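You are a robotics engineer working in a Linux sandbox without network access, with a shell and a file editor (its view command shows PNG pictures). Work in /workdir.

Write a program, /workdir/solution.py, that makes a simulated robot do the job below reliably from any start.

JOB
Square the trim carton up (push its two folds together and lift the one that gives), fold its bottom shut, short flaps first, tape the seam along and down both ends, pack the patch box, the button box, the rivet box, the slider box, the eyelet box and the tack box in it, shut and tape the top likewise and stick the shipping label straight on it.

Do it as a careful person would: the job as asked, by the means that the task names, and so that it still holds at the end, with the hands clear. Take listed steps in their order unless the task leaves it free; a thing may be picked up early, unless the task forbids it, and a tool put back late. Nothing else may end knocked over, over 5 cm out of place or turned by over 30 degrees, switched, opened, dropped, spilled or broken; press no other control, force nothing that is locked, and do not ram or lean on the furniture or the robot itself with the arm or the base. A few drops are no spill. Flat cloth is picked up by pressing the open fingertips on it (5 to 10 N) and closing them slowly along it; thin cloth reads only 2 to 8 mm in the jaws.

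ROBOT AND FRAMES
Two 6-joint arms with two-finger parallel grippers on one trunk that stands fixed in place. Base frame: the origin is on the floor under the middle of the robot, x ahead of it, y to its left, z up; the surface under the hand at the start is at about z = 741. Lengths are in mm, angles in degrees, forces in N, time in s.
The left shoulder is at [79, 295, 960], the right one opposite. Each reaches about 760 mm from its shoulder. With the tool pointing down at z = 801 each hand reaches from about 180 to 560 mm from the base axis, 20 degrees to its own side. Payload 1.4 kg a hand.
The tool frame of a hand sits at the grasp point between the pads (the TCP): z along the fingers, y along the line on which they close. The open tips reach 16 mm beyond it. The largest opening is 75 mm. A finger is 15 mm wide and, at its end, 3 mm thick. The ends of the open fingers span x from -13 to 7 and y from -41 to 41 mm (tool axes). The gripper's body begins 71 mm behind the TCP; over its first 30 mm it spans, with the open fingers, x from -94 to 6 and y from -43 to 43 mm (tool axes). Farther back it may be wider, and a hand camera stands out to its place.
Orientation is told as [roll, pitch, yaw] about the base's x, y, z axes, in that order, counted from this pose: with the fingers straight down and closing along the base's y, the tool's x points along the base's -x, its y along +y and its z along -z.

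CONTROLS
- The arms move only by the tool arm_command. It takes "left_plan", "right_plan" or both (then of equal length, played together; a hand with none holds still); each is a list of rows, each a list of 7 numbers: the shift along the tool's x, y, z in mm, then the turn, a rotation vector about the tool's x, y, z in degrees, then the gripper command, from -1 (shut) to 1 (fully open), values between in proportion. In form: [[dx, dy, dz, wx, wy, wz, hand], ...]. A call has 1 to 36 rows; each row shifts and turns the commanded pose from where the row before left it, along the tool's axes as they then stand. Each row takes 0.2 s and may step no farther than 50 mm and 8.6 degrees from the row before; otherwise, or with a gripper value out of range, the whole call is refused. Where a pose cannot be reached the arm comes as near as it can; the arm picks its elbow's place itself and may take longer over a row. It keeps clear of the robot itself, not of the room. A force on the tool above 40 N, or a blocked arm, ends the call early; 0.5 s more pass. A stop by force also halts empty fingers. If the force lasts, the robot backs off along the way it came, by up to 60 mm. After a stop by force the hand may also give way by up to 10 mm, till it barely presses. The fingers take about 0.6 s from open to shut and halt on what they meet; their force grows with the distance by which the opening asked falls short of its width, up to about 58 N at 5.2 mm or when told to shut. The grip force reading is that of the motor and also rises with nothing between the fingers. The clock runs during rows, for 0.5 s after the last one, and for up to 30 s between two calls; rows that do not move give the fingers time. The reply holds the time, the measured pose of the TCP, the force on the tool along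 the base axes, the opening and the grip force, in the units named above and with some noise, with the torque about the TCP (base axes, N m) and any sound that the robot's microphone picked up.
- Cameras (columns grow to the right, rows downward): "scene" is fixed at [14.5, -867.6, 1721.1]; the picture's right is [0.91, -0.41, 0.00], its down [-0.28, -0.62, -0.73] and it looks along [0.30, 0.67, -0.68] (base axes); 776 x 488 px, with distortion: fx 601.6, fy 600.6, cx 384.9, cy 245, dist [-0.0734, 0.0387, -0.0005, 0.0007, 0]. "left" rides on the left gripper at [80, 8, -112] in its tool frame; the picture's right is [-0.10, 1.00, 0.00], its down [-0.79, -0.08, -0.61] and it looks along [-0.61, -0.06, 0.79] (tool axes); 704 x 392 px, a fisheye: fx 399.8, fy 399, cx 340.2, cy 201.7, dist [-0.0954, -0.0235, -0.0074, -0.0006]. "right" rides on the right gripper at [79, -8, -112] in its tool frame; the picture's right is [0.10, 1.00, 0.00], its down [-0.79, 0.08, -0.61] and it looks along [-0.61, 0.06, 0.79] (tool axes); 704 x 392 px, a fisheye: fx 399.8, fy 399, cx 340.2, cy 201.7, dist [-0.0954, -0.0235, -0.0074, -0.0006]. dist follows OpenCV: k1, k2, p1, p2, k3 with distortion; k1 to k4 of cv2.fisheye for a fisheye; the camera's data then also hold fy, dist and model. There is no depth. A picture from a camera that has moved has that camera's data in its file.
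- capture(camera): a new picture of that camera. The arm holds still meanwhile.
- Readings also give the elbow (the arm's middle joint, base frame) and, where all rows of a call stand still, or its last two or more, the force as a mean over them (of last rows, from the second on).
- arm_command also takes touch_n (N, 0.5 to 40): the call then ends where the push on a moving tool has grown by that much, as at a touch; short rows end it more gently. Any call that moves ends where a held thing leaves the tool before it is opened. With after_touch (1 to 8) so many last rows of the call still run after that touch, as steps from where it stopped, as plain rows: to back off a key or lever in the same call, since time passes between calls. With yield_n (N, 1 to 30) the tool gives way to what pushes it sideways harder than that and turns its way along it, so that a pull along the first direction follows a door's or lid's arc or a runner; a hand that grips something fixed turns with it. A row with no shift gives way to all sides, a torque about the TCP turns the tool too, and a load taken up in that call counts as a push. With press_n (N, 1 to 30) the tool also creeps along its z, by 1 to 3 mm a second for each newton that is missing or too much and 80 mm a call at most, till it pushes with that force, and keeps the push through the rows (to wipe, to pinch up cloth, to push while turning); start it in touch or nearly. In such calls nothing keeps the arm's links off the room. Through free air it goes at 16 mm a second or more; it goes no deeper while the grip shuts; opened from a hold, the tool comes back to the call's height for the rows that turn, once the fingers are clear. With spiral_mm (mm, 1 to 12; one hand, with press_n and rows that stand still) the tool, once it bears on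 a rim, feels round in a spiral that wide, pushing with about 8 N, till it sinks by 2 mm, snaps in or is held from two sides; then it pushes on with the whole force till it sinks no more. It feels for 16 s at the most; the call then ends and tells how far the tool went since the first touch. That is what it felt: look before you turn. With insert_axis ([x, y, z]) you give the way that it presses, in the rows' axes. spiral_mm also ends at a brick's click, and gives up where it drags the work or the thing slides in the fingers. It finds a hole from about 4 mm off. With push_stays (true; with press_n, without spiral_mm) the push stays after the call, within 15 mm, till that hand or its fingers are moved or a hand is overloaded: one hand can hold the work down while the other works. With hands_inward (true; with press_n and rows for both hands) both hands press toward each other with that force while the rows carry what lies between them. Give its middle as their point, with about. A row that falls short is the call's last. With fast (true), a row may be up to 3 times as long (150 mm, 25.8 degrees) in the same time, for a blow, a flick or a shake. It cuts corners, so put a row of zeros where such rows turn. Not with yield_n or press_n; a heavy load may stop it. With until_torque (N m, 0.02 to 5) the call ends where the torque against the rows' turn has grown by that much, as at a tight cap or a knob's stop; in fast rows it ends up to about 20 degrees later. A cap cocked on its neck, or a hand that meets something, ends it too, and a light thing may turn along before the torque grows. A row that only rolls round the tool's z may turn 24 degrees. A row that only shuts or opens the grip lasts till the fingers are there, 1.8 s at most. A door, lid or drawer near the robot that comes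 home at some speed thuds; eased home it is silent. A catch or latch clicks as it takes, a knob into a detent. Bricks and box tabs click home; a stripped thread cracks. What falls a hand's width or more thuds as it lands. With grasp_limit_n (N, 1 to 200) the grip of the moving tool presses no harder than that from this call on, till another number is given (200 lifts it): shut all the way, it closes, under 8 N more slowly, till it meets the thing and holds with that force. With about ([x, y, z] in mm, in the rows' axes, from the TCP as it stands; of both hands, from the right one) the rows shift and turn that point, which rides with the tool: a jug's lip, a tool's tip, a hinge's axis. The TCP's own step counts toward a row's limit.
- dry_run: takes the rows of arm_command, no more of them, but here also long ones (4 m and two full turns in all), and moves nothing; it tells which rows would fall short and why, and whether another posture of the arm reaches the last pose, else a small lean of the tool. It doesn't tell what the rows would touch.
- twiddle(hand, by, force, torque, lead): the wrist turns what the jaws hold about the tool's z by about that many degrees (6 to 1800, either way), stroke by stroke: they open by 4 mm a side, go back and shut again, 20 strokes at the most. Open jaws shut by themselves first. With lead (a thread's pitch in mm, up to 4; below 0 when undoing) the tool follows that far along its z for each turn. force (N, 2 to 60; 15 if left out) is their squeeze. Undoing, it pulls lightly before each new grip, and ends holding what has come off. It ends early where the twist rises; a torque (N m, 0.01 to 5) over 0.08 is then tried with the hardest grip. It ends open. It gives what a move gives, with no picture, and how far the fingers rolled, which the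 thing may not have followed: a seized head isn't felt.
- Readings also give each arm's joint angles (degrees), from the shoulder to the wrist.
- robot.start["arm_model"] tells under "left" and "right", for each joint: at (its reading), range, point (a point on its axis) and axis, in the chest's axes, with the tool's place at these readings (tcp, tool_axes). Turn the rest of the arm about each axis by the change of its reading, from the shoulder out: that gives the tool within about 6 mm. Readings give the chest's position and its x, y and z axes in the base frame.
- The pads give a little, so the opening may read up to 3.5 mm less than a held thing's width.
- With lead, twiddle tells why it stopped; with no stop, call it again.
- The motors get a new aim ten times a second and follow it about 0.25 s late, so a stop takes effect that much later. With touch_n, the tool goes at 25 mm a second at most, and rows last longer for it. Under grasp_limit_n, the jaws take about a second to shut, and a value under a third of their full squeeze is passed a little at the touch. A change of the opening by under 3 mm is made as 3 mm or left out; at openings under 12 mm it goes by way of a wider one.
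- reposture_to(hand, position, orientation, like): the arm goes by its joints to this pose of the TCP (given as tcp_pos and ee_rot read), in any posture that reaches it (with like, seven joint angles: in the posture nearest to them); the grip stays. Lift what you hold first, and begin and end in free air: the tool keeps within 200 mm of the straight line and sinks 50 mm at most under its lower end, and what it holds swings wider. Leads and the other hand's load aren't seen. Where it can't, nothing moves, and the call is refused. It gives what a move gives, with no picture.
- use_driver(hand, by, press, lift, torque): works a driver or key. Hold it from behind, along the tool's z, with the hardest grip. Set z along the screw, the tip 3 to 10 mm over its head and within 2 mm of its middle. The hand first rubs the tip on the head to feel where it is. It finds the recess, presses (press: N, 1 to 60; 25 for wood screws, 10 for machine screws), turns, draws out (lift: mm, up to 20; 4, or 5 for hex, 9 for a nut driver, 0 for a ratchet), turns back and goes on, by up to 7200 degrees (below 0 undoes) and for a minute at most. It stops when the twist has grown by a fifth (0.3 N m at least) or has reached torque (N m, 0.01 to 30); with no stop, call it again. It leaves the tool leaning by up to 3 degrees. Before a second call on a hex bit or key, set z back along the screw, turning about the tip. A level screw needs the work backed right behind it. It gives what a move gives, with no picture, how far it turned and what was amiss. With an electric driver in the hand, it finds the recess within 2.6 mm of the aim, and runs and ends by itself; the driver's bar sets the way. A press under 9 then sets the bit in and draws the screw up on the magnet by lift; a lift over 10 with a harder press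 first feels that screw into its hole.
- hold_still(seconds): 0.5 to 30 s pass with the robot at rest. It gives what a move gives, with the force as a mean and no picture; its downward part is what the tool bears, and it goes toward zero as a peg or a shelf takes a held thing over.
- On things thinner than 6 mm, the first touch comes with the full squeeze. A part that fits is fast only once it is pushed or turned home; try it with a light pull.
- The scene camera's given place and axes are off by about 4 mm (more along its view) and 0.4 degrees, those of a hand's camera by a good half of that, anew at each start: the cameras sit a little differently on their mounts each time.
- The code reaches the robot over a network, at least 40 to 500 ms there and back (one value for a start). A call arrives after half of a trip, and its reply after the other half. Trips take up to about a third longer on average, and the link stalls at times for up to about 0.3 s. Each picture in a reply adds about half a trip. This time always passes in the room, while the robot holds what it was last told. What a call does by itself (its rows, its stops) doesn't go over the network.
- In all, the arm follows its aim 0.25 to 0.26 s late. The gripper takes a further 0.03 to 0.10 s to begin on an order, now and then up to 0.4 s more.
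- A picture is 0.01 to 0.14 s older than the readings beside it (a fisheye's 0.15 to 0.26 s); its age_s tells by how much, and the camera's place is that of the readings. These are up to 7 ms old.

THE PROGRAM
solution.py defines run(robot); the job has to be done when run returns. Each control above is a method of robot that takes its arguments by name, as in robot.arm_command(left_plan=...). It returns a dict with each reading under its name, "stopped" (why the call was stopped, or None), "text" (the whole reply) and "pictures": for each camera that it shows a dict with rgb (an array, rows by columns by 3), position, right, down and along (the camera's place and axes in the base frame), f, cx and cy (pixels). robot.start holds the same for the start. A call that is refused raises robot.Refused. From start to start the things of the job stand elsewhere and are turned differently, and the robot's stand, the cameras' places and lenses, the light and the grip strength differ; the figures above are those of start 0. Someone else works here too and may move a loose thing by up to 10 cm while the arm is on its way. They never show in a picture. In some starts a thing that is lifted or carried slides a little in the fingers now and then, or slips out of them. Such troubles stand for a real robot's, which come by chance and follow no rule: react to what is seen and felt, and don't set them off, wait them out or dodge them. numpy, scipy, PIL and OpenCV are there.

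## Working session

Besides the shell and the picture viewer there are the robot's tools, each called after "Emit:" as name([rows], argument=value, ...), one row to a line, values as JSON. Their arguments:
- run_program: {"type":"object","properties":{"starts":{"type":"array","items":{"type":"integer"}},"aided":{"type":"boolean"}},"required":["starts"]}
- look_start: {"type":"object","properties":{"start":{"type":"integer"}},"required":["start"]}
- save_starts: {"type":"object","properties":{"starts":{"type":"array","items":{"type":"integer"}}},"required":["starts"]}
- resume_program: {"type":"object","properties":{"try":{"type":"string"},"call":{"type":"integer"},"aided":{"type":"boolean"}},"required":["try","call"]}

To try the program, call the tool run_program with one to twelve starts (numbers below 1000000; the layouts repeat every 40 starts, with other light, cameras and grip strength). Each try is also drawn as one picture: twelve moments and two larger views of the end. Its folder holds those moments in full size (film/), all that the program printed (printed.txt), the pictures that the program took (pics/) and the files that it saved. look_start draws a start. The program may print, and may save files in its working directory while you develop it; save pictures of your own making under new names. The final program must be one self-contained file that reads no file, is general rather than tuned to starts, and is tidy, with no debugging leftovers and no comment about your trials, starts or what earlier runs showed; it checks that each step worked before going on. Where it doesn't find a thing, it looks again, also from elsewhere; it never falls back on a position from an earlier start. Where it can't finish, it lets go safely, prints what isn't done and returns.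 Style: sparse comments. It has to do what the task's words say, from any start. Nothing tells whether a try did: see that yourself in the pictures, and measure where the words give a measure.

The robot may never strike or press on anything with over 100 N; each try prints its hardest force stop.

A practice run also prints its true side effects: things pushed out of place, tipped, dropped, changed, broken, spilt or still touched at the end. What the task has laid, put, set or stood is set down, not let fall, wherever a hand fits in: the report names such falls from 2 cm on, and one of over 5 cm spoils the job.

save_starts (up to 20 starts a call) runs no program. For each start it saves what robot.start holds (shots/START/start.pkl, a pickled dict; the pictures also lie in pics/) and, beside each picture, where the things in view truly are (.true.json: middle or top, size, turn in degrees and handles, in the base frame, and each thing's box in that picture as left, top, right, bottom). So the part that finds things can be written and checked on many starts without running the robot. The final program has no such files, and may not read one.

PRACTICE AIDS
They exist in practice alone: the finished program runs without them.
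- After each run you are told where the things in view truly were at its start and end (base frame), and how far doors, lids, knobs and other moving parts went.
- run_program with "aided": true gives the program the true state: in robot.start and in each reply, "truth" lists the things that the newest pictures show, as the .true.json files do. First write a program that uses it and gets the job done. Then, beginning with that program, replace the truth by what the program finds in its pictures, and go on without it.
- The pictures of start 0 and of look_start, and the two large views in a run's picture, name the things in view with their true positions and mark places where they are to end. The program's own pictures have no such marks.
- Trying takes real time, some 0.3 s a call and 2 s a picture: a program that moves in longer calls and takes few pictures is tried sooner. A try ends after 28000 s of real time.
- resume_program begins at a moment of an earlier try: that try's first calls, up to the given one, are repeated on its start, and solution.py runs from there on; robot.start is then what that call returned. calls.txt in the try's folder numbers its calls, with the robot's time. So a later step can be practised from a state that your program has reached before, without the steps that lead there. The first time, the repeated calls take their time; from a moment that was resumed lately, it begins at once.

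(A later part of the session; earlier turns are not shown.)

Emit:
resume_program(try="101_start109", call=839, aided=true)

```text
start 109: the program ran to its end; ended at 1563 s after 13 calls; force stops 0; side effects: tc label is still touched; picture: runs/106_start109/film.png
truly, at the start (base frame, mm): trim carton middle [404.0, -153.0, 743.0], turned -57.0 degrees; patch box middle [639.0, 219.0, 758.0], turned 32.0 degrees; trim carton inside top [366.0, -177.0, 829.0], turned -57.0 degrees; button box middle [277.0, 50.0, 758.0], turned 147.0 degrees; rivet box middle [398.0, 147.0, 755.0], turned -39.0 degrees; slider box middle [400.0, 60.0, 755.0], turned -149.0 degrees; eyelet box middle [616.0, 110.0, 754.0], turned 171.0 degrees; tack box middle [440.0, 312.0, 754.0], turned 123.0 degrees; shipping label middle [643.0, -555.0, 815.0], turned -51.0 degrees; trim carton left bottom flap middle [309.0, -172.0, 750.0], turned to 0.0 degrees (shut 90.0, open 0.0); trim carton left wall middle [385.0, -124.0, 750.0], turned to 2.0 degrees (shut 90.0, open 0.0); trim carton front bottom flap middle [325.0, -204.0, 743.0], turned to 0.0 degrees (shut 90.0, open 0.0); trim carton left top flap middle [460.0, -75.0, 750.0], turned to 0.0 degrees (shut 90.0, open 0.0); trim carton front top flap middle [483.0, -102.0, 743.0], turned to 0.0 degrees (shut 90.0, open 0.0); trim carton back bottom flap middle [417.0, -347.0, 753.0], turned to 0.0 degrees (shut 90.0, open 0.0); trim carton back wall middle [496.0, -296.0, 753.0], turned to 178.0 degrees (shut 90.0, open 0.0)
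truly, at the end (base frame, mm): trim carton middle [502.0, -19.0, 793.0], turned -105.0 degrees; shipping label middle [376.0, 11.0, 847.0], turned -19.0 degrees; trim carton back top flap middle [375.0, 9.0, 844.0], turned to 90.3 degrees (shut 90.0, open 0.0); trim carton right top flap middle [396.0, -75.0, 835.0], turned to 96.2 degrees (shut 90.0, open 0.0); trim carton front top flap middle [461.0, -8.0, 844.0], turned to 90.3 degrees (shut 90.0, open 0.0); trim carton back wall middle [333.0, 20.0, 793.0], turned to 92.3 degrees (shut 90.0, open 0.0); trim carton left top flap middle [439.0, 76.0, 838.0], turned to 93.1 degrees (shut 90.0, open 0.0); trim carton right wall middle [386.0, -117.0, 793.0], turned to 87.7 degrees (shut 90.0, open 0.0); trim carton left wall middle [449.0, 118.0, 793.0], turned to 87.7 degrees (shut 90.0, open 0.0); carton leaflet middle [767.0, -167.0, 873.0], turned -84.0 degrees
truly, parts that move: trim carton left bottom flap turns from 90 (shut) to 0 (open) degrees: 0 at the start, 0 to 0 on the way, 0 at the end; trim carton left wall turns from 90 (shut) to 0 (open) degrees: 2 at the start, 2 to 87.7 on the way, 87.7 at the end; trim carton front bottom flap turns from 90 (shut) to 0 (open) degrees: 0 at the start, 0 to 0 on the way, 0 at the end; trim carton left top flap turns from 90 (shut) to 0 (open) degrees: 0 at the start, 0 to 93.1 on the way, 93.1 at the end; trim carton front top flap turns from 90 (shut) to 0 (open) degrees: 0 at the start, 0 to 90.3 on the way, 90.3 at the end; trim carton back bottom flap turns from 90 (shut) to 0 (open) degrees: 0 at the start, 0 to 90 on the way, 90 at the end; trim carton back wall turns from 90 (shut) to 0 (open) degrees: 178 at the start, 92.3 to 178 on the way, 92.3 at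 the end; trim carton back top flap turns from 90 (shut) to 0 (open) degrees: 90.3 at the start, 90.3 to 90.3 on the way, 90.3 at the end
```

```bash
cd /workdir && cat runs/106_start109/log.txt | cut -c1-200; python3 tmp/vn.py 106
```

```text
#842 369,7,851 0,-1,0 6.7 | 381,-1,854 0,-2,-9 ('377,12,852', -18.0, 6, [845.0, 859.0])
#844 370,6,850 -1,-2,1 6.5 | 381,0,854 -1,-2,-9 ('377,12,853', -19.0, 6, [845.0, 860.0])
#846 368,3,851 0,-2,1 6.3 | 382,1,854 0,-3,-10 ('377,11,853', -19.0, 9, [845.0, 861.0])
#848 367,-4,851 0,-2,1 6.7 | 382,1,853 0,-3,-10 ('376,11,849', -19.0, 0, [845.0, 852.0])
#850 366,-9,853 -1,-3,3 6.8 | 382,1,853 0,-3,-10 ('376,11,847', -19.0, 0, [845.0, 848.0])
#852 363,-20,855 -2,-3,3 6.8 | 382,1,853 0,-3,-10 ('376,11,847', -19.0, 0, [845.0, 848.0])
```

View /workdir/tmp/m.png

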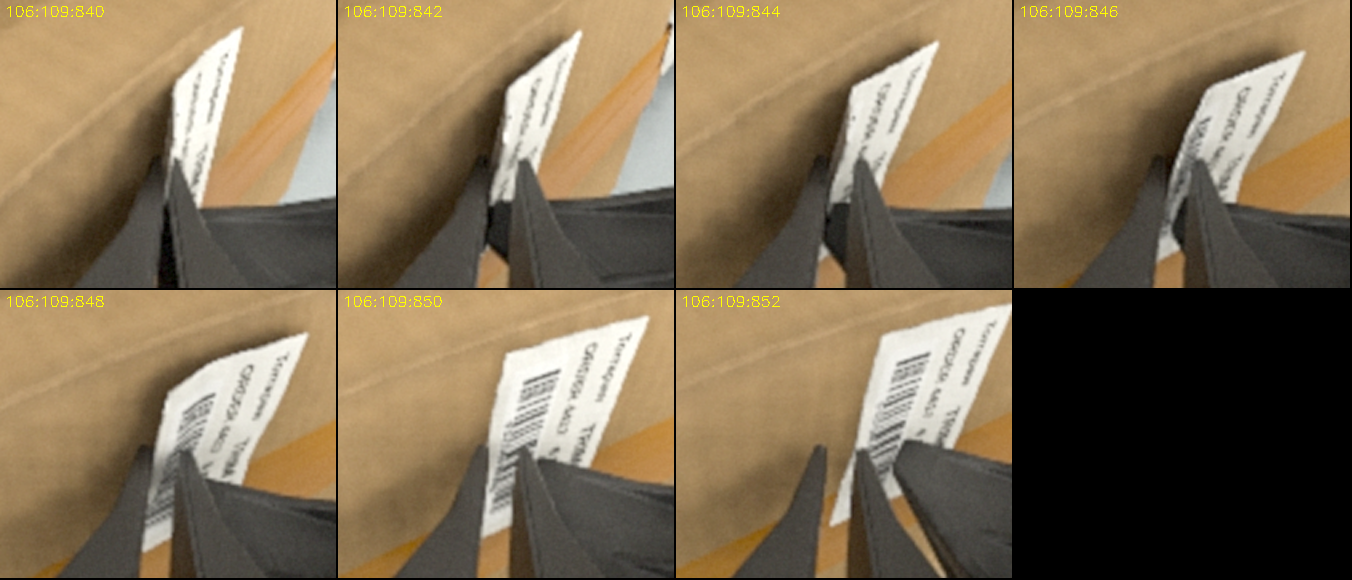

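```bash
cd /workdir && python3 - <<'E'
import sys; sys.path.insert(0,'tmp')
from ed import *
sub('src/i_label.py','''        for up, gap in ((6, 6), (11, 20)):
            arms.go(right=(*label_grip(spot, side, 35, -2, up), opening(gap)), rows=4)
        arms.go(right=[label_grip(spot, side, 35, off, up) for off, up in ((12, 13), (30, 16))], step=4)
        arms.go(right=label_grip(spot, side, 35, 60, 60), left=finger(14), step=12)
''','''        arms.go(right=(*label_grip(spot, side, 35, -2, 6), opening(6)), rows=4)
        # The glue holds the lower finger against a straight pull, but peels as the finger rears.
        arms.go(right=[label_grip(spot, side, *row) for row in ((44, 1, 6), (53, 5, 6), (56, 12, 7), (56, 20, 8), (56, 30, 10))], step=4)
        arms.go(right=label_grip(spot, side, 45, 60, 60), left=finger(14), step=12)
''')
E
W=170 ./lg.sh 101 102 "== 9" "== 10" | head -20; grep -n '"fixed"' -A3 src/*.py | cut -c1-190 | head -12; sed -n '/    def spheres/,/    def [a-z_]*(/p' src/b_arms.py; cd tmp; python3 - <<'E'
from st import *
job=jobat('101_start102',473); a=job.arms
for q in (a.q('left'),a.aim('left')): print(I(q),nearest(a,'left',q,top=4))
print(a.pose('left'), a.cmd['left'])
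E
grep -a "robot's body" ../runs/{088,090,092,094,096,101}_*/log.txt | cut -c1-170
```

```text
== 9 pack the patch box: call 470, t=957 (real 90)
#472 button box 216,425,761 79 h34 e -1,2,4 0.1 tilt 0 sup 22,88,49
#472 eyelet box 309,378,755 -0 h28 e -4,-2,1 -0.1 tilt 0 sup 28,93,50
  SHORT #473 left  row 3 (row 3: the arm would meet the robot's body; short by 15.0 mm and 1.0 degrees)
#473 TROUBLE an arm was stopped pack:2196>pick:2012>grasp:2001>reach:424>go:413>play:393
#478 watch C 389,33,794 yaw -15 up 0,0,100 sh 90 fl 0,0,0,0|90,102,90,103 e -2,0,1 0.3 sh -0 fl 0,0,0,0 sup 26,-1,93
#493 search button box
#493 button box found 213,426,758 79 h34 e -2,6,1 0.0 tilt 0 sup 28,22,114
#493 shift button box left (1, 1, -15, -15, np.float64(0.0)) from [213.  425.5] to [430. 280.]
#495 button box 215,425,764 79 h34 e -2,3,7 0.0 tilt 0 sup 23,92,37
#495 eyelet box 309,380,755 -0 h28 e -4,0,1 -0.1 tilt 0 sup 30,87,53
#499 button box 216,425,762 79 h34 e -2,3,5 0.0 tilt 0 sup 24,86,37
#502 grasped button box (1, 1, -15, -15, np.float64(0.0)) w 44.6
#508 button box 432,281,758 91 h34 e -1,3,1 -0.2 tilt 0 sup 24,90,37
#510 button box 433,282,757 92 h34 e 0,2,0 0.5 tilt 0 sup 24,87,49
#510 tack box 412,380,755 -1 h28 e -2,0,1 -0.9 tilt 0 sup 25,80,46
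#514 button box 432,283,755 92 h34 e 1,3,-2 0.5 tilt 0 sup 30,86,49
#517 grasped button box (1, 1, 0, 0, -10) w 44.4
#527 packed  >C 391,33,793 yaw -15 up 0,0,100 sh 90 fl 0,0,0,-2|90,102,91,103
     patch box 0,-37,-30 1
src/b_arms.py:61:                     "fixed": [block((42, 0, 765), (131, 430, 108)), block((960, 0, 1000), (100, 900, 300)), block((-48, 0, 1200), (45, 45, 400))]}
src/b_arms.py-62-        self.correct({s: np.zeros(15) for s in SIDES})
src/b_arms.py-63-
src/b_arms.py-64-    @contextmanager
    def spheres(self, s, q):
        p, R, joints, axs = self.kin[s].chain(q)
        hand = np.vstack([hand_spheres(37.5 * (self.grip[s] + 1)), self.load[s]])
        links = np.vstack([joints[4] + axs[4] * 22, (joints[3] + joints[4]) / 2, np.linspace(joints[3], joints[2], 7),
                           np.linspace(joints[2], joints[1], 5)[1:], [joints[0] + EZ * z for z in (-10, -70)]])
        return np.vstack([hand[:, :3] @ R.T + p, links]), np.r_[hand[:, 3], np.full(len(links), 38)]

    def clearance(self, qs, moving):
-45,9,136,36,90,35 [(4, 'fixed0-finger@176,436,809'), (52, 'boxes1-finger@254,423,808'), (65, 'table0-finger@257,439,808'), (90, 'boxes2-finger@261,453,824')]
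-44,11,138,32,90,35 [(2, 'fixed0-finger@174,435,792'), (40, 'boxes1-finger@252,420,791'), (47, 'table0-finger@255,436,791'), (82, 'boxes2-finger@261,450,807')]
(array([215.5, 433. , 821.4]), array([[-0.2, -1. , -0. ],
       [-1. ,  0.2, -0. ],
       [ 0. ,  0. , -1. ]])) (array([214.1, 430.6, 804.4]), array([[-0.2, -1. , -0. ],
       [-1. ,  0.2, -0. ],
       [ 0. ,  0. , -1. ]]))
../runs/090_start8/log.txt:  SHORT #59 right row 3 (row 3: the arm would meet the robot's body; short by 8.0 mm and 0.0 degrees)
../runs/090_start8/log.txt:  SHORT #87 right row 3 (row 3: the arm would meet the robot's body; short by 8.0 mm and 0.0 degrees)
../runs/090_start8/log.txt:  SHORT #113 right row 3 (row 3: the arm would meet the robot's body; short by 10.0 mm and 0.0 degrees)
../runs/090_start8/log.txt:  SHORT #139 right row 3 (row 3: the arm would meet the robot's body; short by 11.0 mm and 0.0 degrees)
../runs/090_start8/log.txt:  SHORT #167 right row 3 (row 3: the arm would meet the robot's body; short by 8.0 mm and 0.0 degrees)
../runs/090_start8/log.txt:  SHORT #195 right row 3 (row 3: the arm would meet the robot's body; short by 6.0 mm and 0.0 degrees)
../runs/092_start20/log.txt:  SHORT #268 right row 2 (row 2: the arm would meet the robot's body; short by 6.0 mm and 0.0 degrees)
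../runs/092_start20/log.txt:  SHORT #271 right row 1 (row 1: the arm would meet the robot's body; short by 12.0 mm and 1.0 degrees)
../runs/092_start20/log.txt:  SHORT #665 right row 1 (row 1: the arm would meet the robot's body; short by 6.0 mm and 2.0 degrees)
../runs/092_start20/log.txt:  SHORT #668 right row 1 (row 1: the arm would meet the robot's body; short by 14.0 mm and 1.0 degrees)
../runs/101_start102/log.txt:  SHORT #473 left  row 3 (row 3: the arm would meet the robot's body; short by 15.0 mm and 1.0 degrees)
```

```bash
cd /workdir && sed -n '/    def play/,/    def jaws/p' src/b_arms.py; sed -n '/    def supposing/,/    def [a-z_]*(/p' src/b_arms.py
```

```text
    def play(self, paths, **options):
        """Sends one row for each pose."""
        orders = {s: [] for s in paths}
        for s, path in paths.items():
            q = self.aim(s)
            for p, R, _ in path:
                before, (q, miss) = q, self.kin[s].ik(p, R, q)
                if miss > 1.5:
                    raise Failed("a pose is out of reach")
                self.slack[s] = np.clip(self.slack[s] + q - before, -SLACK, SLACK)
                orders[s].append(self.nominal[s].chain(q - self.error[s][:6] - self.kin[s].sag(q) - self.droop(s, q))[:2])
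        first = 0
        while first < max(map(len, paths.values())):
            plans = {s + "_plan": [] for s in paths}
            for s, path in paths.items():
                for (p, R), (*pose, grip) in zip(orders[s][first:first + 36], path[first:first + 36]):
                    p0, R0 = self.sent[s]
                    row = np.r_[R0.T @ (p - p0), rotvec(R0.T @ R)]
                    row *= min(1, 49.5 / (norm(row[:3]) + 1e-9), 8.5 / (norm(row[3:]) + 1e-9)) * (norm(row) > 0.2)
                    plans[s + "_plan"].append([*row.tolist(), float(np.clip(grip, SHUT, OPEN))])
                    self.sent[s] = p0 + R0 @ row[:3], R0 @ from_rotvec(row[3:])
                    self.cmd[s], self.grip[s] = tuple(pose), grip
            self.last = self.robot.arm_command(**plans, **options)
            stopped = self.last["stopped"] or ("held back" if "would meet" in self.last["text"] else "")
            if stopped:
                self.sent.update({s: self.reading(s) for s in SIDES if s in paths or s in stopped})
                self.correct(self.error)
            slipped = re.search(r"row (\d+) \((\w+) hand\): the held thing left", stopped)
            for s, width in self.holds.items():
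                if width is not None and (self.width(s) < width - 7 or slipped and slipped[2] == s):
                    self.release(s)
                    raise Failed("a held thing slipped out of the fingers")
            if stopped and not slipped:
                raise (Failed if self.last["stopped"] else HeldBack)("an arm was stopped")
            first += max(int(slipped[1]) - 1, 0) if slipped else 36

    def release(self, s):
        self.holds[s], self.load[s], self.weight[s] = None, np.zeros((0, 4)), (0.0, np.zeros(3))

    def go(self, step=30, rows=1, **options):
        """Straight lines through the poses given under left and right, in step with each other."""
        ways = {s: options.pop(s) for s in SIDES if s in options}
        ways = {s: w if isinstance(w, list) else [w] for s, w in ways.items()}
        at = {s: (*self.cmd[s], self.grip[s]) for s in ways}
        paths = {s: [] for s in ways}
        for k in range(max(map(len, ways.values()))):
            to = {s: (*w[min(k, len(w) - 1)], at[s][2])[:3] for s, w in ways.items()}
            spin = {s: rotvec(at[s][1].T @ to[s][1]) for s in ways}
            n = max([rows] + [math.ceil(max(norm(to[s][0] - at[s][0]) / step, norm(spin[s]) / min(8, step / 2))) for s in ways])
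            for s in ways:
                paths[s] += [(at[s][0] + (to[s][0] - at[s][0]) * i / n, at[s][1] @ from_rotvec(spin[s] * i / n), to[s][2])
                             for i in range(1, n + 1)]
            at = to
        self.play(paths, **options)

    def reach(self, s, pose, tries=1, step=15, tolerance=1.5):
        """Goes straight to a pose, making up for each joint's lag and friction; returns by how much it was missed."""
        goal = self.solve(s, pose[0], pose[1])
        if goal is None:
            raise Failed("a pose is out of reach")
        for _ in range(tries):
            way = goal - self.q(s)
            lead = (SLACK * np.clip(way / 0.3, -1, 1) - self.slack[s]) * (way * self.slack[s] < 0.5 * SLACK * np.abs(way)) * (np.abs(way) > 0.12)
            order = goal + np.clip(self.aim(s) - self.q(s) + 0.8 * lead, -3, 3)
            self.go(step=step, rows=2, **{s: (*self.kin[s].chain(order)[:2], *pose[2:])})
            miss = self.pose(s)[0] - pose[0]
            if norm(miss) < tolerance:
                break
        return miss

    def jaws(self, s, grip, **options):
    def supposing(self, grip, *without):
        """For planning: the fingers stand at grip, and some things don't count as obstacles."""
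        room, grips = self.room, self.grip
        self.room, self.grip = {name: group for name, group in room.items() if name not in without}, dict.fromkeys(SIDES, grip)
        try:
            yield
        finally:
            self.room, self.grip = room, grips

    def correct(self, errors):
```

```bash
cd /workdir && python3 - <<'E'
import sys; sys.path.insert(0,'tmp')
from ed import *
sub('src/b_arms.py','''                self.correct(self.error)
            slipped =''','''                self.correct(self.error)
            if "robot's body" in self.last["text"]:
                _, _, trunk = self.room["fixed"][0]
                trunk[0] += 4
            slipped =''')
sub('src/h_boxes.py','''norm((box[0] - guess[0])[:2]) > 10 + ahead / 2:''','''norm((box[0] - guess[0]) @ pose[1] / (2, 1, 3)) > 10 + ahead / 2:''')
sub('src/d_see.py','''(0.36, 2)),
          "grey": ((-99, 399), (-1, 0.3), (0, 0.42)), "black": ((-99, 399), (-1, 0.7), (-1, 0.21)),
''','''(0.36, 2)),
          "grey": ((-99, 399), (-1, 0.3), (0, 0.42)), "black": ((-99, 399), (-1, 0.7), (-1, 0.21)), "any": ((-99, 399), (-1, 2), (-1, 9)),
''')
sub('src/d_see.py',''', "any": ((-99, 399), (-1, 2), (-1, 9))}''','}')
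E
grep -n "^def block" -A3 src/*.py; ls tmp/*.py | tr '\n' ' '; cat allmock.sh report.sh; grep -ln "surveys()" tmp/*.py; sed -n '/    def survey/,/    def expect\|    def watch/p' src/f_job.py
```

```text
src/b_arms.py:13:def block(centre, half, R=np.eye(3)):
src/b_arms.py-14-    return np.asarray(centre, float), R, np.asarray(half, float)
src/b_arms.py-15-
src/b_arms.py-16-
tmp/b1.py tmp/b2.py tmp/b3.py tmp/b5.py tmp/c1.py tmp/c2.py tmp/c3.py tmp/c4.py tmp/c5.py tmp/c6.py tmp/c6r.py tmp/c7.py tmp/c8.py tmp/cov.py tmp/d1.py tmp/d2.py tmp/d3.py tmp/d4.py tmp/d5.py tmp/d6.py tmp/d7.py tmp/design.py tmp/e.py tmp/e1.py tmp/e2.py tmp/e3.py tmp/ed.py tmp/env.py tmp/f1.py tmp/f2.py tmp/f3.py tmp/f4.py tmp/final_try.py tmp/g1.py tmp/l1.py tmp/l5.py tmp/lib.py tmp/mem.py tmp/n1.py tmp/n2.py tmp/n3.py tmp/p1.py tmp/p2.py tmp/p3.py tmp/p4.py tmp/q1.py tmp/q10.py tmp/q11.py tmp/q12.py tmp/q13.py tmp/q2.py tmp/q3.py tmp/q4.py tmp/q5.py tmp/q6.py tmp/q7.py tmp/q8.py tmp/q9.py tmp/rs.py tmp/rs2.py tmp/rs3.py tmp/rs4.py tmp/st.py tmp/t.py tmp/tb.py tmp/tc.py tmp/tg.py tmp/tin.py tmp/top.py tmp/ts.py tmp/v1.py tmp/v10.py tmp/v11.py tmp/v2.py tmp/v3.py tmp/v4.py tmp/v5.py tmp/v6.py tmp/v7.py tmp/v9.py tmp/vb.py tmp/vc.py tmp/ve.py tmp/vg.py tmp/vh.py tmp/vi.py tmp/vj.py tmp/vk.py tmp/vl.py tmp/vl2.py tmp/vn.py tmp/w1.py tmp/w2.py tmp/z.py #!/bin/bash
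# allmock.sh "starts"
for s in $1; do echo $s; done | xargs -P 2 -I{} sh -c 'V=1 DRY=1 S={} OMP_NUM_THREADS=1 OPENBLAS_NUM_THREADS=1 python3 mk.py t1.py > tmp/mock_{}.txt 2>&1'
#!/bin/bash
for s in $1; do f=tmp/mock_$s.txt; echo "-- $s: $(grep -E 'mock ok|Failed|Error' $f | tail -1 | sed 's/, [0-9]* s.*//') $(grep -E ', in [a-z_]+$' $f | sed 's/.*in //' | tail -n +4 | tr '\n' '>') sh$(grep -c ' shift ' $f) $(grep 'flat carton' $f | tail -1 | sed 's/.*to //') $(grep '^!' $f | sed -E 's/[^ ]*(load-carton|arm-carton7|cam-carton5)[^ ]*//g' | grep -E "=(-[0-9]+|[0-${2:-3}])( |$)" | grep -v -E "${3:-zzz}" | head -3 | cut -c2-50 | tr '\n' ' ')"; done
tmp/c1.py
tmp/c3.py
tmp/c4.py
tmp/c6.py
tmp/c7.py
tmp/c8.py
tmp/cov.py
tmp/d1.py
tmp/d2.py
tmp/d3.py
tmp/lib.py
tmp/mem.py
tmp/p1.py
tmp/p2.py
tmp/p3.py
tmp/p4.py
tmp/q11.py
tmp/q2.py
tmp/ts.py
    def survey(self):
        arms, views = self.arms, []
        arms.room.update(unknown=[block((500, 0, 760), (350, 700, 75))], leaflet=[block((760, 0, 860), (140, 400, 140))])
        for left, right in LOOKS:
            arms.travel(left=V(*left), right=V(*right), grip=OPEN, still=2, margin=20)
            views += [arms.picture(s) for s in SIDES]
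        arms.correct(fit_errors(arms.nominal, views))
        arms.gain = {s: white_balance([view for view in views if view.side == s]) for s in SIDES}
        for view in views:
            view.gain, (view.p, view.R) = arms.gain[view.side], camera_pose(arms.nominal[view.side], view, arms.error[view.side])
        note("survey", keep=("survey", views))
        self.table = Table(views)
        arms.room["leaflet"] = [find_leaflet(views) or arms.room["leaflet"][0]]
        self.label = self.look_for("label", partial(find_label, table=self.table), "right", views)
        arms.room["feeder"] = feeder_blocks(self.label)
        self.look_for_gun(views)
        for name in reversed(BOXES):
            self.look_for_box(name, views)
        self.expect(self.look_for("carton", find_flat_carton, "right", views))
        del arms.room["unknown"]
        note("found", self, check=views)

    def look_for(self, name, find, first, views=()):
        """Finds a thing in some pictures, or else in more that one hand and then the other takes of the table."""
        views = list(views)
        found = views and find(views)
        for s in (first, OTHER[first]):
            if not found:
                self.park(OTHER[s])
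                for joints in SEARCH:
                    self.arms.travel(grip=OPEN, still=2, **{s: V(*joints)})
                    views.append(self.arms.picture(s))
                note("search %s" % name, keep=("search", views, name))
                found = find(views)
        if not found:
            raise Failed("the %s is not to be seen" % name)
        return found

    def expect(self, carton):
```

```bash
cd /workdir && ls -lt tmp/*.py | head -32 | awk '{print $9}' | tr '\n' ' '; cat tmp/ts.py; ls runs/*/see_*survey.pkl | wc -l; ls runs/*/see_*search.pkl | wc -l; grep -l "search" tmp/*.py
```

```text
tmp/vn.py tmp/l5.py tmp/b5.py tmp/vb.py tmp/vh.py tmp/rs4.py tmp/vc.py tmp/vg.py tmp/ve.py tmp/n3.py tmp/n2.py tmp/n1.py tmp/b3.py tmp/b2.py tmp/b1.py tmp/e1.py tmp/l1.py tmp/vl2.py tmp/vl.py tmp/rs3.py tmp/rs2.py tmp/q13.py tmp/q12.py tmp/q11.py tmp/q10.py tmp/q9.py tmp/q8.py tmp/d7.py tmp/g1.py tmp/d6.py tmp/d5.py tmp/v11.py import lib
from lib import *
import time, multiprocessing as mp
cv2.setNumThreads(1)
_d=open('/workdir/devlib.py').read(); exec(_d[_d.index('LAYOUT = '):_d.index('MODEL = {')])
def one(sf):
    s,f=sf; _,vs,_=load(f); T=seen(vs); out=[]; N=[]
    lib.note=lambda *a: N.append(' '.join(str(np.round(x,1)) if not isinstance(x,str) else x for x in a).replace('support','').strip())
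    def last(): return N.pop() if N else ''
    t0=time.time(); tb=Table(vs); out.append('%d: table near %d left %d (%d) right %d %.0s'%(s,tb.near,tb.left,LAYOUT['edge'][s%20],tb.right,time.time()-t0)); t0=time.time()
    W=sys.argv[1]
    if 'p' in W: find_leaflet(vs); out.append('  %s (%d)%.0s'%(last()+last(),LAYOUT['foot'][s%20],time.time()-t0)); t0=time.time()
    if 'c' in W:
        C=find_flat_carton(vs); K_=C and true_carton(T,C); out.append('  carton %s %s%.0s'%(C and 'at %s %.0f e %s %.1f'%(I(C.centre[:2]),C.yaw,I(C.centre-K_.centre),C.yaw-K_.yaw),last(),time.time()-t0)); t0=time.time()
    if 'l' in W:
        L=find_label(vs,tb); t=T['shipping label']; out.append('  label %s %s%.0s'%(L and 'e %s %.1f'%(I(L[0]-t['centre']),wrap(heading(L[1][:,0])-t['yaw']-90,180)),last(),time.time()-t0)); t0=time.time()
    if 'g' in W:
        G=find_gun(vs,tb); t=T.get('red tape gun'); out.append('  gun %s %s%.0s'%(G and t and 'e %s %.1f'%(I(G[0]-t['handles'][0]-rz(t['yaw'])@EX*65),wrap(heading(G[1][:,0])-t['yaw'])),last(),time.time()-t0)); t0=time.time()
    if 'b' in W:
        o=''; oth=feeder_blocks(find_label(vs,tb))+gun_blocks(*find_gun(vs,tb))
        for n in BOXES:
            B=find_box(vs,n,tb,oth,False); t=T.get(n); o+=' %s %s %s|'%(n[:3],B and t and '%s %.0f'%(I((B[0]-t['centre'])[:2]),wrap(heading(B[1][:,0])-t['yaw'],180)),last().replace('.','').replace('  ',' '))
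        out.append(' '+o+'%.0s'%(time.time()-t0))
    return ' '.join(out[:-1])+'\n'+out[-1]
if __name__=='__main__':
    S=[x for x in surveys().items() if len(sys.argv)<3 or str(x[0]) in sys.argv[2].split(',')]
    print('\n'.join(mp.Pool(2).map(one,S,1)))
131
193
tmp/b2.py
tmp/b3.py
tmp/c5.py
tmp/final_try.py
tmp/q12.py
tmp/q4.py
tmp/q9.py
tmp/rs4.py
tmp/v11.py
```

```bash
cd /workdir && cat tmp/b2.py; cat tmp/b3.py | head -30
```

```text
from st import *
import lib
job=jobat('096_start48',362)
k,vs,args=load(path('096:48:377','search')); name=args[0]
room=job.arms.room
others = room["leaflet"] + room["feeder"] + [(centre, R, half + 35) for centre, R, half in room["gun"]]+[job.carton.body(), *job.carton.panels()]
spots=blobs(vs, BOX_PAINT[name], TABLE + 16, 55, job.table, 9, 30)
print([ (I(s), int(distance([s],others))) for s in spots])
for spot in spots:
    near=showing(vs,spot,others)[:6]
    if near:
        shape=box_about(name,True,near,spot).settled(near,(1,.5))[1]; print(I(spot),len(near),I(shape.centre),I(V(*shape.support(near))*100))
ims=[]
for v in vs:
    im=v.rgb.copy()
    for s in spots:
        if (s-v.p)@v.R[:,2]>0: cv2.circle(im,v.project(s).astype(int).tolist(),6,(0,255,255),1)
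    ims.append(cv2.resize(im,None,fx=.66,fy=.66,interpolation=cv2.INTER_AREA))
save('m.png',ims,3,0.8)
from st import *
import time
part=int(sys.argv[1])
fs=sorted(glob.glob('/workdir/runs/09[0-9]_*/see_*_search.pkl')+glob.glob('/workdir/runs/088_*/see_*_search.pkl'))
for f in fs[part::2]:
    k,vs,args=load(f); nm=args[0]
    if nm not in BOXES: continue
    run=f.split('/')[-2]; n=int(f.split('see_')[1][:3])
    try: job=jobat(run,n)
    except Exception as e: print(run,e); continue
    room=job.arms.room
    others = room["leaflet"] + room["feeder"] + [(centre, R, half + 35) for centre, R, half in room["gun"]]
    if job.carton and job.carton.end[2]>.5: others+=[job.carton.body(), *job.carton.panels()]
    T=seen(vs)
    for nm in dict.fromkeys([nm,'patch box']):
        t=T.get(nm)
        if not t or distance([V(*t['centre'])],others)<5: continue
        t0=time.time()
        spots=[s for s in blobs(vs, BOX_PAINT[nm], TABLE + 16, 55, job.table, 14, 30) if distance([s],others)>8]
        out=[]
        for i,spot in enumerate(spots):
            near=showing(vs,spot,others)[:6]
            if near:
                shape=box_about(nm,True,near,spot).settled(near,(1,.5))[1]; e,p,s=shape.support(near)
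                ok=norm((shape.centre-t['centre'])[:2])<15
                out.append(((e+.3*p)*min(s/2+.3,1),'%s%d %s:%s%s'%('*' if ok else '',i,I(shape.centre[:2]),I(V(e,p,s)*100),'' if job.table.under(shape.centre,-8) else ' off')))
        out.sort(reverse=True)
        print(name(f),nm[:5],len(spots),'%.0fs'%(time.time()-t0),' | '.join('%d %s'%(100*a,b) for a,b in out[:3]),flush=True)
```

```bash
cd /workdir && python3 - <<'E'
import sys; sys.path.insert(0,'tmp')
from ed import *
sub('src/d_see.py','''def box_shape(name, place, R, spacing=5):
    """R's last column points out of the label; the long sides bear print."""''','''def box_shape(name, place, R, paper, spacing=5):
    """R's last column points out of the label, whose paper is only pale in a hand's shade; the long sides bear print."""''')
sub('src/d_see.py','shape.fill(label, "pale", 0.3)','shape.fill(label, paper, 0.3)')
sub('src/d_see.py','def box_about(name, tipped, views, spot):','def box_about(name, tipped, views, spot, paper="white"):')
sub('src/d_see.py','[box_shape(name, spot, R, 8) for R in tilts]','[box_shape(name, spot, R, paper, 8) for R in tilts]')
sub('src/d_see.py','return box_shape(name, shape.centre, shape.R)','return box_shape(name, shape.centre, shape.R, paper)')
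sub('src/d_see.py','box_shape(name, guess[0], rz(yaw) @ guess[1])','box_shape(name, guess[0], rz(yaw) @ guess[1], "pale")')
sub('src/d_see.py','box_about(name, True, [view], guess[0])','box_about(name, True, [view], guess[0], "pale")')
E
grep -n "box_shape(" src/*.py devlib.py stubs.py | cut -c1-140; ./allmock.sh "8 21 22 29 17 2"; ./report.sh "8 21 22 29 17 2" 5
```

```text
src/d_see.py:324:def box_shape(name, place, R, paper, spacing=5):
src/d_see.py:349:    shapes = [shape.moved(0, yaw) for shape in [box_shape(name, spot, R, paper, 8) for R in tilts] for yaw in range(0, 180,
src/d_see.py:351:    return box_shape(name, shape.centre, shape.R, paper)
src/d_see.py:356:    shape = close_up([box_shape(name, guess[0], rz(yaw) @ guess[1], "pale") for yaw in (-15, 0, 15)], view, 20, (-5, 0, 5))
-- 8: Failed: a pose is out of reach gun>bend>bend> sh4 340,-110,747 0 room 22,-12 
-- 21: Failed: a pose is out of reach gun>bend>bend> sh5 400,-110,747 0 room 22,0  #89 l:finger-boxes1=4  #90 l:finger-boxes1=-4  #91 l:finger-boxes1=-6 
-- 22: Failed: a pose is out of reach gun>bend>bend> sh3 370,-20,747 0 room 17,-36 
-- 29: Failed: a pose is out of reach gun>bend>bend> sh4 400,-110,747 0 room 22,0 
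-- 17: Failed: a pose is out of reach gun>bend>bend> sh4 400,-110,747 0 room 22,0 
-- 2: Failed: a pose is out of reach gun>bend>bend> sh3 385,-110,747 0 room 22,0 
```

```bash
cd /workdir && grep -a -B1 -A1 "in run_tape\|in see_roller" tmp/mock_{8,2}.txt | cut -c1-170; sed -n '/    def bend/,/    def [a-z_]*(/p' src/b_arms.py; sed -n '/    def taping_place/,/    def [a-z_]*(/p' src/f_job.py; cd tmp; python3 - <<'E'
from st import *
for run,a0,a1 in (('101_start102',342,377),('101_start102',769,804)):
    for n in range(a0,a1,2):
        a=jobat(run,n).arms; print(n,I(a.aim('right')),end=' | ')
    print()
E
```

```text
tmp/mock_8.txt-    self.taped = self.run_tape(plan) or self.strips > 2
tmp/mock_8.txt:  File "/built.py", line 1907, in run_tape
tmp/mock_8.txt-    arms.go(right=[plan.gun(-175, 25, -3), plan.gun(-175, -43, -3)], step=15)
--
tmp/mock_2.txt-    self.taped = self.run_tape(plan) or self.strips > 2
tmp/mock_2.txt:  File "/built.py", line 1907, in run_tape
tmp/mock_2.txt-    arms.go(right=[plan.gun(-175, 25, -3), plan.gun(-175, -43, -3)], step=15)
    def bend(self, s, pose, force, point):
        """The command that brings the soft arm to a pose while it exerts a force there."""
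        q = self.solve(s, pose[0], pose[1])
        if q is None:
            raise Failed("a pose is out of reach")
        kin = self.kin[s]
        q = np.clip(q + np.degrees(self.lever(s, q, point).T @ force / STIFFNESS), kin.lim[:, 0] + 1, kin.lim[:, 1] - 1)
        return (*kin.chain(q)[:2], *pose[2:])

    def play(self, paths, **options):
    def taping_place(self):
        """At this slant both arms have room, and the gun passes the label's feeder."""
        return (423, max(-56, footprint(self.arms.room["feeder"])[:, 1].max() + 155)), 52

    def fold_long_flaps(self):
342 4,26,53,41,44,-19 | 344 2,23,76,21,43,-20 | 346 6,21,80,27,38,-11 | 348 6,21,74,31,38,-11 | 350 6,20,71,29,44,-17 | 352 9,15,75,32,49,-19 | 354 16,8,88,33,58,-18 | 356 21,4,94,33,63,-17 | 358 42,-7,104,27,83,-15 | 360 72,-7,109,15,116,-20 | 362 86,2,108,2,136,-32 | 364 91,7,114,-10,143,-37 | 366 89,7,116,-6,148,-41 | 368 85,6,118,-6,144,-38 | 370 80,0,116,-1,134,-30 | 372 82,-1,114,-1,130,-22 | 374 85,-1,111,2,132,-20 | 376 67,1,65,45,109,-9 | 
769 3,17,85,18,44,-18 | 771 1,22,97,1,43,-19 | 773 5,20,101,7,39,-11 | 775 5,18,96,11,39,-10 | 777 5,15,94,11,45,-16 | 779 8,10,98,13,50,-19 | 781 17,6,107,15,60,-17 | 783 22,2,112,16,65,-16 | 785 43,-8,121,10,86,-14 | 787 72,-3,123,-2,118,-20 | 789 86,8,119,-14,138,-31 | 791 91,16,122,-27,145,-36 | 793 90,16,125,-24,150,-40 | 795 87,15,128,-23,146,-37 | 797 82,7,129,-19,137,-29 | 799 84,5,127,-19,132,-20 | 801 86,5,124,-16,134,-19 | 803 68,-8,94,25,112,-8 | 
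```

```bash
cd /workdir/tmp && cat > g5.py <<'E'
from st import *
job=jobat('101_start102',342); a=job.arms; C0=job.carton; held=job.gun_held
def slid(da,dz):
    r=held[0]+held[1]@ROLLER; r2=r+held[1]@V(-dz,0,da)
    G=turn(EY, math.degrees(np.cross(unit(r), unit(r2))[1])) @ held[1]; return r2-G@ROLLER,G
rows=[(-140,35,-3),(-175,25,-3),(-158,18,-3),(-162,5,-3),(-165,-10,-3),(-165,-43,-3),(-135,10,1),(124,10,47),(136,-4,51),(134,-35,51),(170,0,25),(160,70,25),(160,120,15)]
for cx,cy,yaw in ((423,-56,52),(445,-56,52),(438,-40,56),(438,-40,48),(423,-20,52),(440,-5,55),(401,-56,48)):
  for da in (0,-20,10):
    C=Carton(V(cx,cy,C0.centre[2]),rz(yaw-C0.yaw)@C0.R,90,C0.flaps); p=Taping(a,C,slid(da,0)); out=[]
    for r in rows:
        try: q=a.solve('right',*p.gun(*r)[:2]); out.append('%3d/%2d'%(q[2],a.kin['right'].margin(q)))
        except Failed: out.append('  X   ')
    print(cx,cy,yaw,'%3d'%da,' '.join(out))
E
python3 g5.py; grep -a -h -B3 "over the seam" ../runs/{094,096,101}_*/log.txt | grep -a "gun room" | wc -l; for f in ../runs/{094,096,101}_*/log.txt; do grep -a "watch C\|over the seam" $f | grep -a -B1 "over the" | grep -a "watch C" | grep -a ",87[0-9] " | awk '{printf "%s/%s ",$4,$6}' | sed 's/,87.//g'; done
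```

```text
423 -56 52   0  55/43  44/40  55/41  59/41  63/41  73/41  71/46 108/34 109/30 115/30 102/49  84/51  64/41
423 -56 52 -20  37/31   X     38/33  44/37  50/41  63/44  60/45 100/31 102/27 108/27  95/48  74/46  50/29
423 -56 52  10  61/42  52/39  61/40  65/40  68/40  77/40  76/45 111/36 113/32 118/32 106/50  88/51  69/47
445 -56 52   0  43/39  25/21  43/39  48/41  53/41  65/41  63/46 108/38 110/33 115/33 102/53  83/54  62/42
445 -56 52 -20   X      X      X     24/20  36/32  53/44  51/42 100/34 102/30 108/30  94/51  73/47  48/29
445 -56 52  10  51/42  39/35  51/40  55/40  59/40  69/40  69/45 111/40 113/35 118/35 105/54  87/55  68/47
438 -40 56   0  35/31   X     35/31  41/37  47/40  59/40  59/45 110/40 112/35 118/35 103/55  84/57  63/42
438 -40 56 -20   X      X      X      X     20/16  46/42  45/39 103/36 105/31 111/32  96/53  75/48  50/30
438 -40 56  10  45/40  27/23  45/39  49/39  54/39  65/39  65/43 113/42 115/37 121/37 107/56  88/58  69/48
438 -40 48   0  56/48  48/44  58/46  61/46  65/46  75/46  72/52  98/34  99/29 104/30  94/47  74/49  54/40
438 -40 48 -20  40/35  23/19  42/38  47/41  53/46  65/48  61/48  89/31  90/26  97/26  85/46  63/43  34/24
438 -40 48  10  62/47  55/44  63/45  67/45  70/45  79/45  76/50 101/35 102/31 108/31  98/48  79/49  60/46
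423 -20 52   0  55/47  46/41  56/46  59/45  64/45  73/45  70/51  99/34 100/30 106/30  95/48  75/49  55/40
423 -20 52 -20  37/33   X     39/35  45/40  51/45  63/47  60/47  91/31  92/27  98/27  86/47  64/44  36/25
423 -20 52  10  61/46  53/43  62/45  65/44  69/44  78/44  75/50 103/36 104/32 109/32  99/49  80/50  61/46
440 -5 55   0  36/32   X     37/32  42/38  48/44  60/44  59/49 100/39 102/34 107/35  95/53  75/54  53/41
440 -5 55 -20   X      X      X      X     25/21  47/43  44/40  93/35  94/31 100/31  87/51  64/46  33/25
440 -5 55  10  46/41  31/27  46/42  50/43  55/43  66/43  64/48 104/41 105/36 111/37  98/54  80/55  59/47
401 -56 48   0  70/46  64/43  71/44  74/44  78/44  86/44  83/50 101/28 102/24 108/25  98/42  79/43  61/39
401 -56 48 -20  58/40  51/37  60/43  64/46  68/46  78/46  74/50  93/26  93/22  99/22  90/41  68/42  45/26
401 -56 48  10  75/45  69/42  76/43  79/43  82/43  90/43  87/49 105/30 106/26 111/26 102/43  84/44  66/45
67
420,-64/51 426,-57/52 419,-60/52 419,-58/51 418,-62/52 426,-58/53 416,-58/52 420,-57/50 419,-59/51 418,-59/51 420,-60/52 415,-61/52 428,-54/53 419,-60/51 421,-60/52 417,-63/51 419,-62/51 422,-61/51 420,-61/52 417,-60/52 421,-58/51 420,-61/52 421,-67/52 426,-57/53 419,-61/51 419,-60/52 427,-57/52 420,-62/53 425,-57/52 418,-62/51 421,-61/52 426,-57/53 417,-59/52 421,-59/52 419,-58/51 419,-65/52 
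```

```bash
cd /workdir && python3 - <<'E'
import sys; sys.path.insert(0,'tmp')
from ed import *
sub('src/g_tape.py','arms.go(right=[plan.gun(-175, 25, -3), plan.gun(-175, -43, -3)], step=15)','arms.go(right=[plan.gun(*row, -3) for row in ((-160, 17), (-169, -10), (-172, -43))], step=15)')
sub('src/g_tape.py','''        if seen is not None:
            roller = (seen - p) @ R
            G = turn(EY, math.degrees(np.cross(unit(plan.roller), unit(roller))[1])) @ plan.held[1]
            plan.roller, plan.held = roller, (roller - G @ ROLLER, G)
            self.gun_held = plan.held
''','''        if seen is not None:
            roller = (seen - p) @ R
            G = turn(EY, np.clip(math.degrees(np.cross(unit(plan.roller), unit(roller))[1]), -4, 4)) @ plan.held[1]
            self.gun_held = plan.held = roller - G @ ROLLER, G
            plan.roller = roller
''')
E
sed -i 's/guess - across \* 12/guess - across * 20/' stubs.py; ./allmock.sh "8 21 22 29 17 2"; ./report.sh "8 21 22 29 17 2" 5
```

```text
-- 8: mock ok  sh4 340,-110,747 0 room 22,-12 
-- 21: mock ok  sh6 400,-110,747 0 room 22,0  #89 l:finger-boxes1=4  #90 l:finger-boxes1=-4  #91 l:finger-boxes1=-6 
-- 22: mock ok  sh3 370,-20,747 0 room 17,-36  #352 l:finger-fixed0=8 l:cam-fixed0=4  #353 l:cam-fixed0=4  #354 l:cam-fixed0=4 
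-- 29: mock ok  sh5 400,-110,747 0 room 22,0  #655 guard:finger/finger=3  #656 finger/finger=0 guard:finger/finger=0 
-- 17: mock ok  sh5 400,-110,747 0 room 22,0 
-- 2: mock ok  sh3 385,-110,747 0 room 22,0 
```

```bash
cd /workdir && NOMOCK=1 python3 mk.py t1.py; df -h /workdir | tail -1
```

```text
/dev/vda        252G   12G   70G  15% /
```

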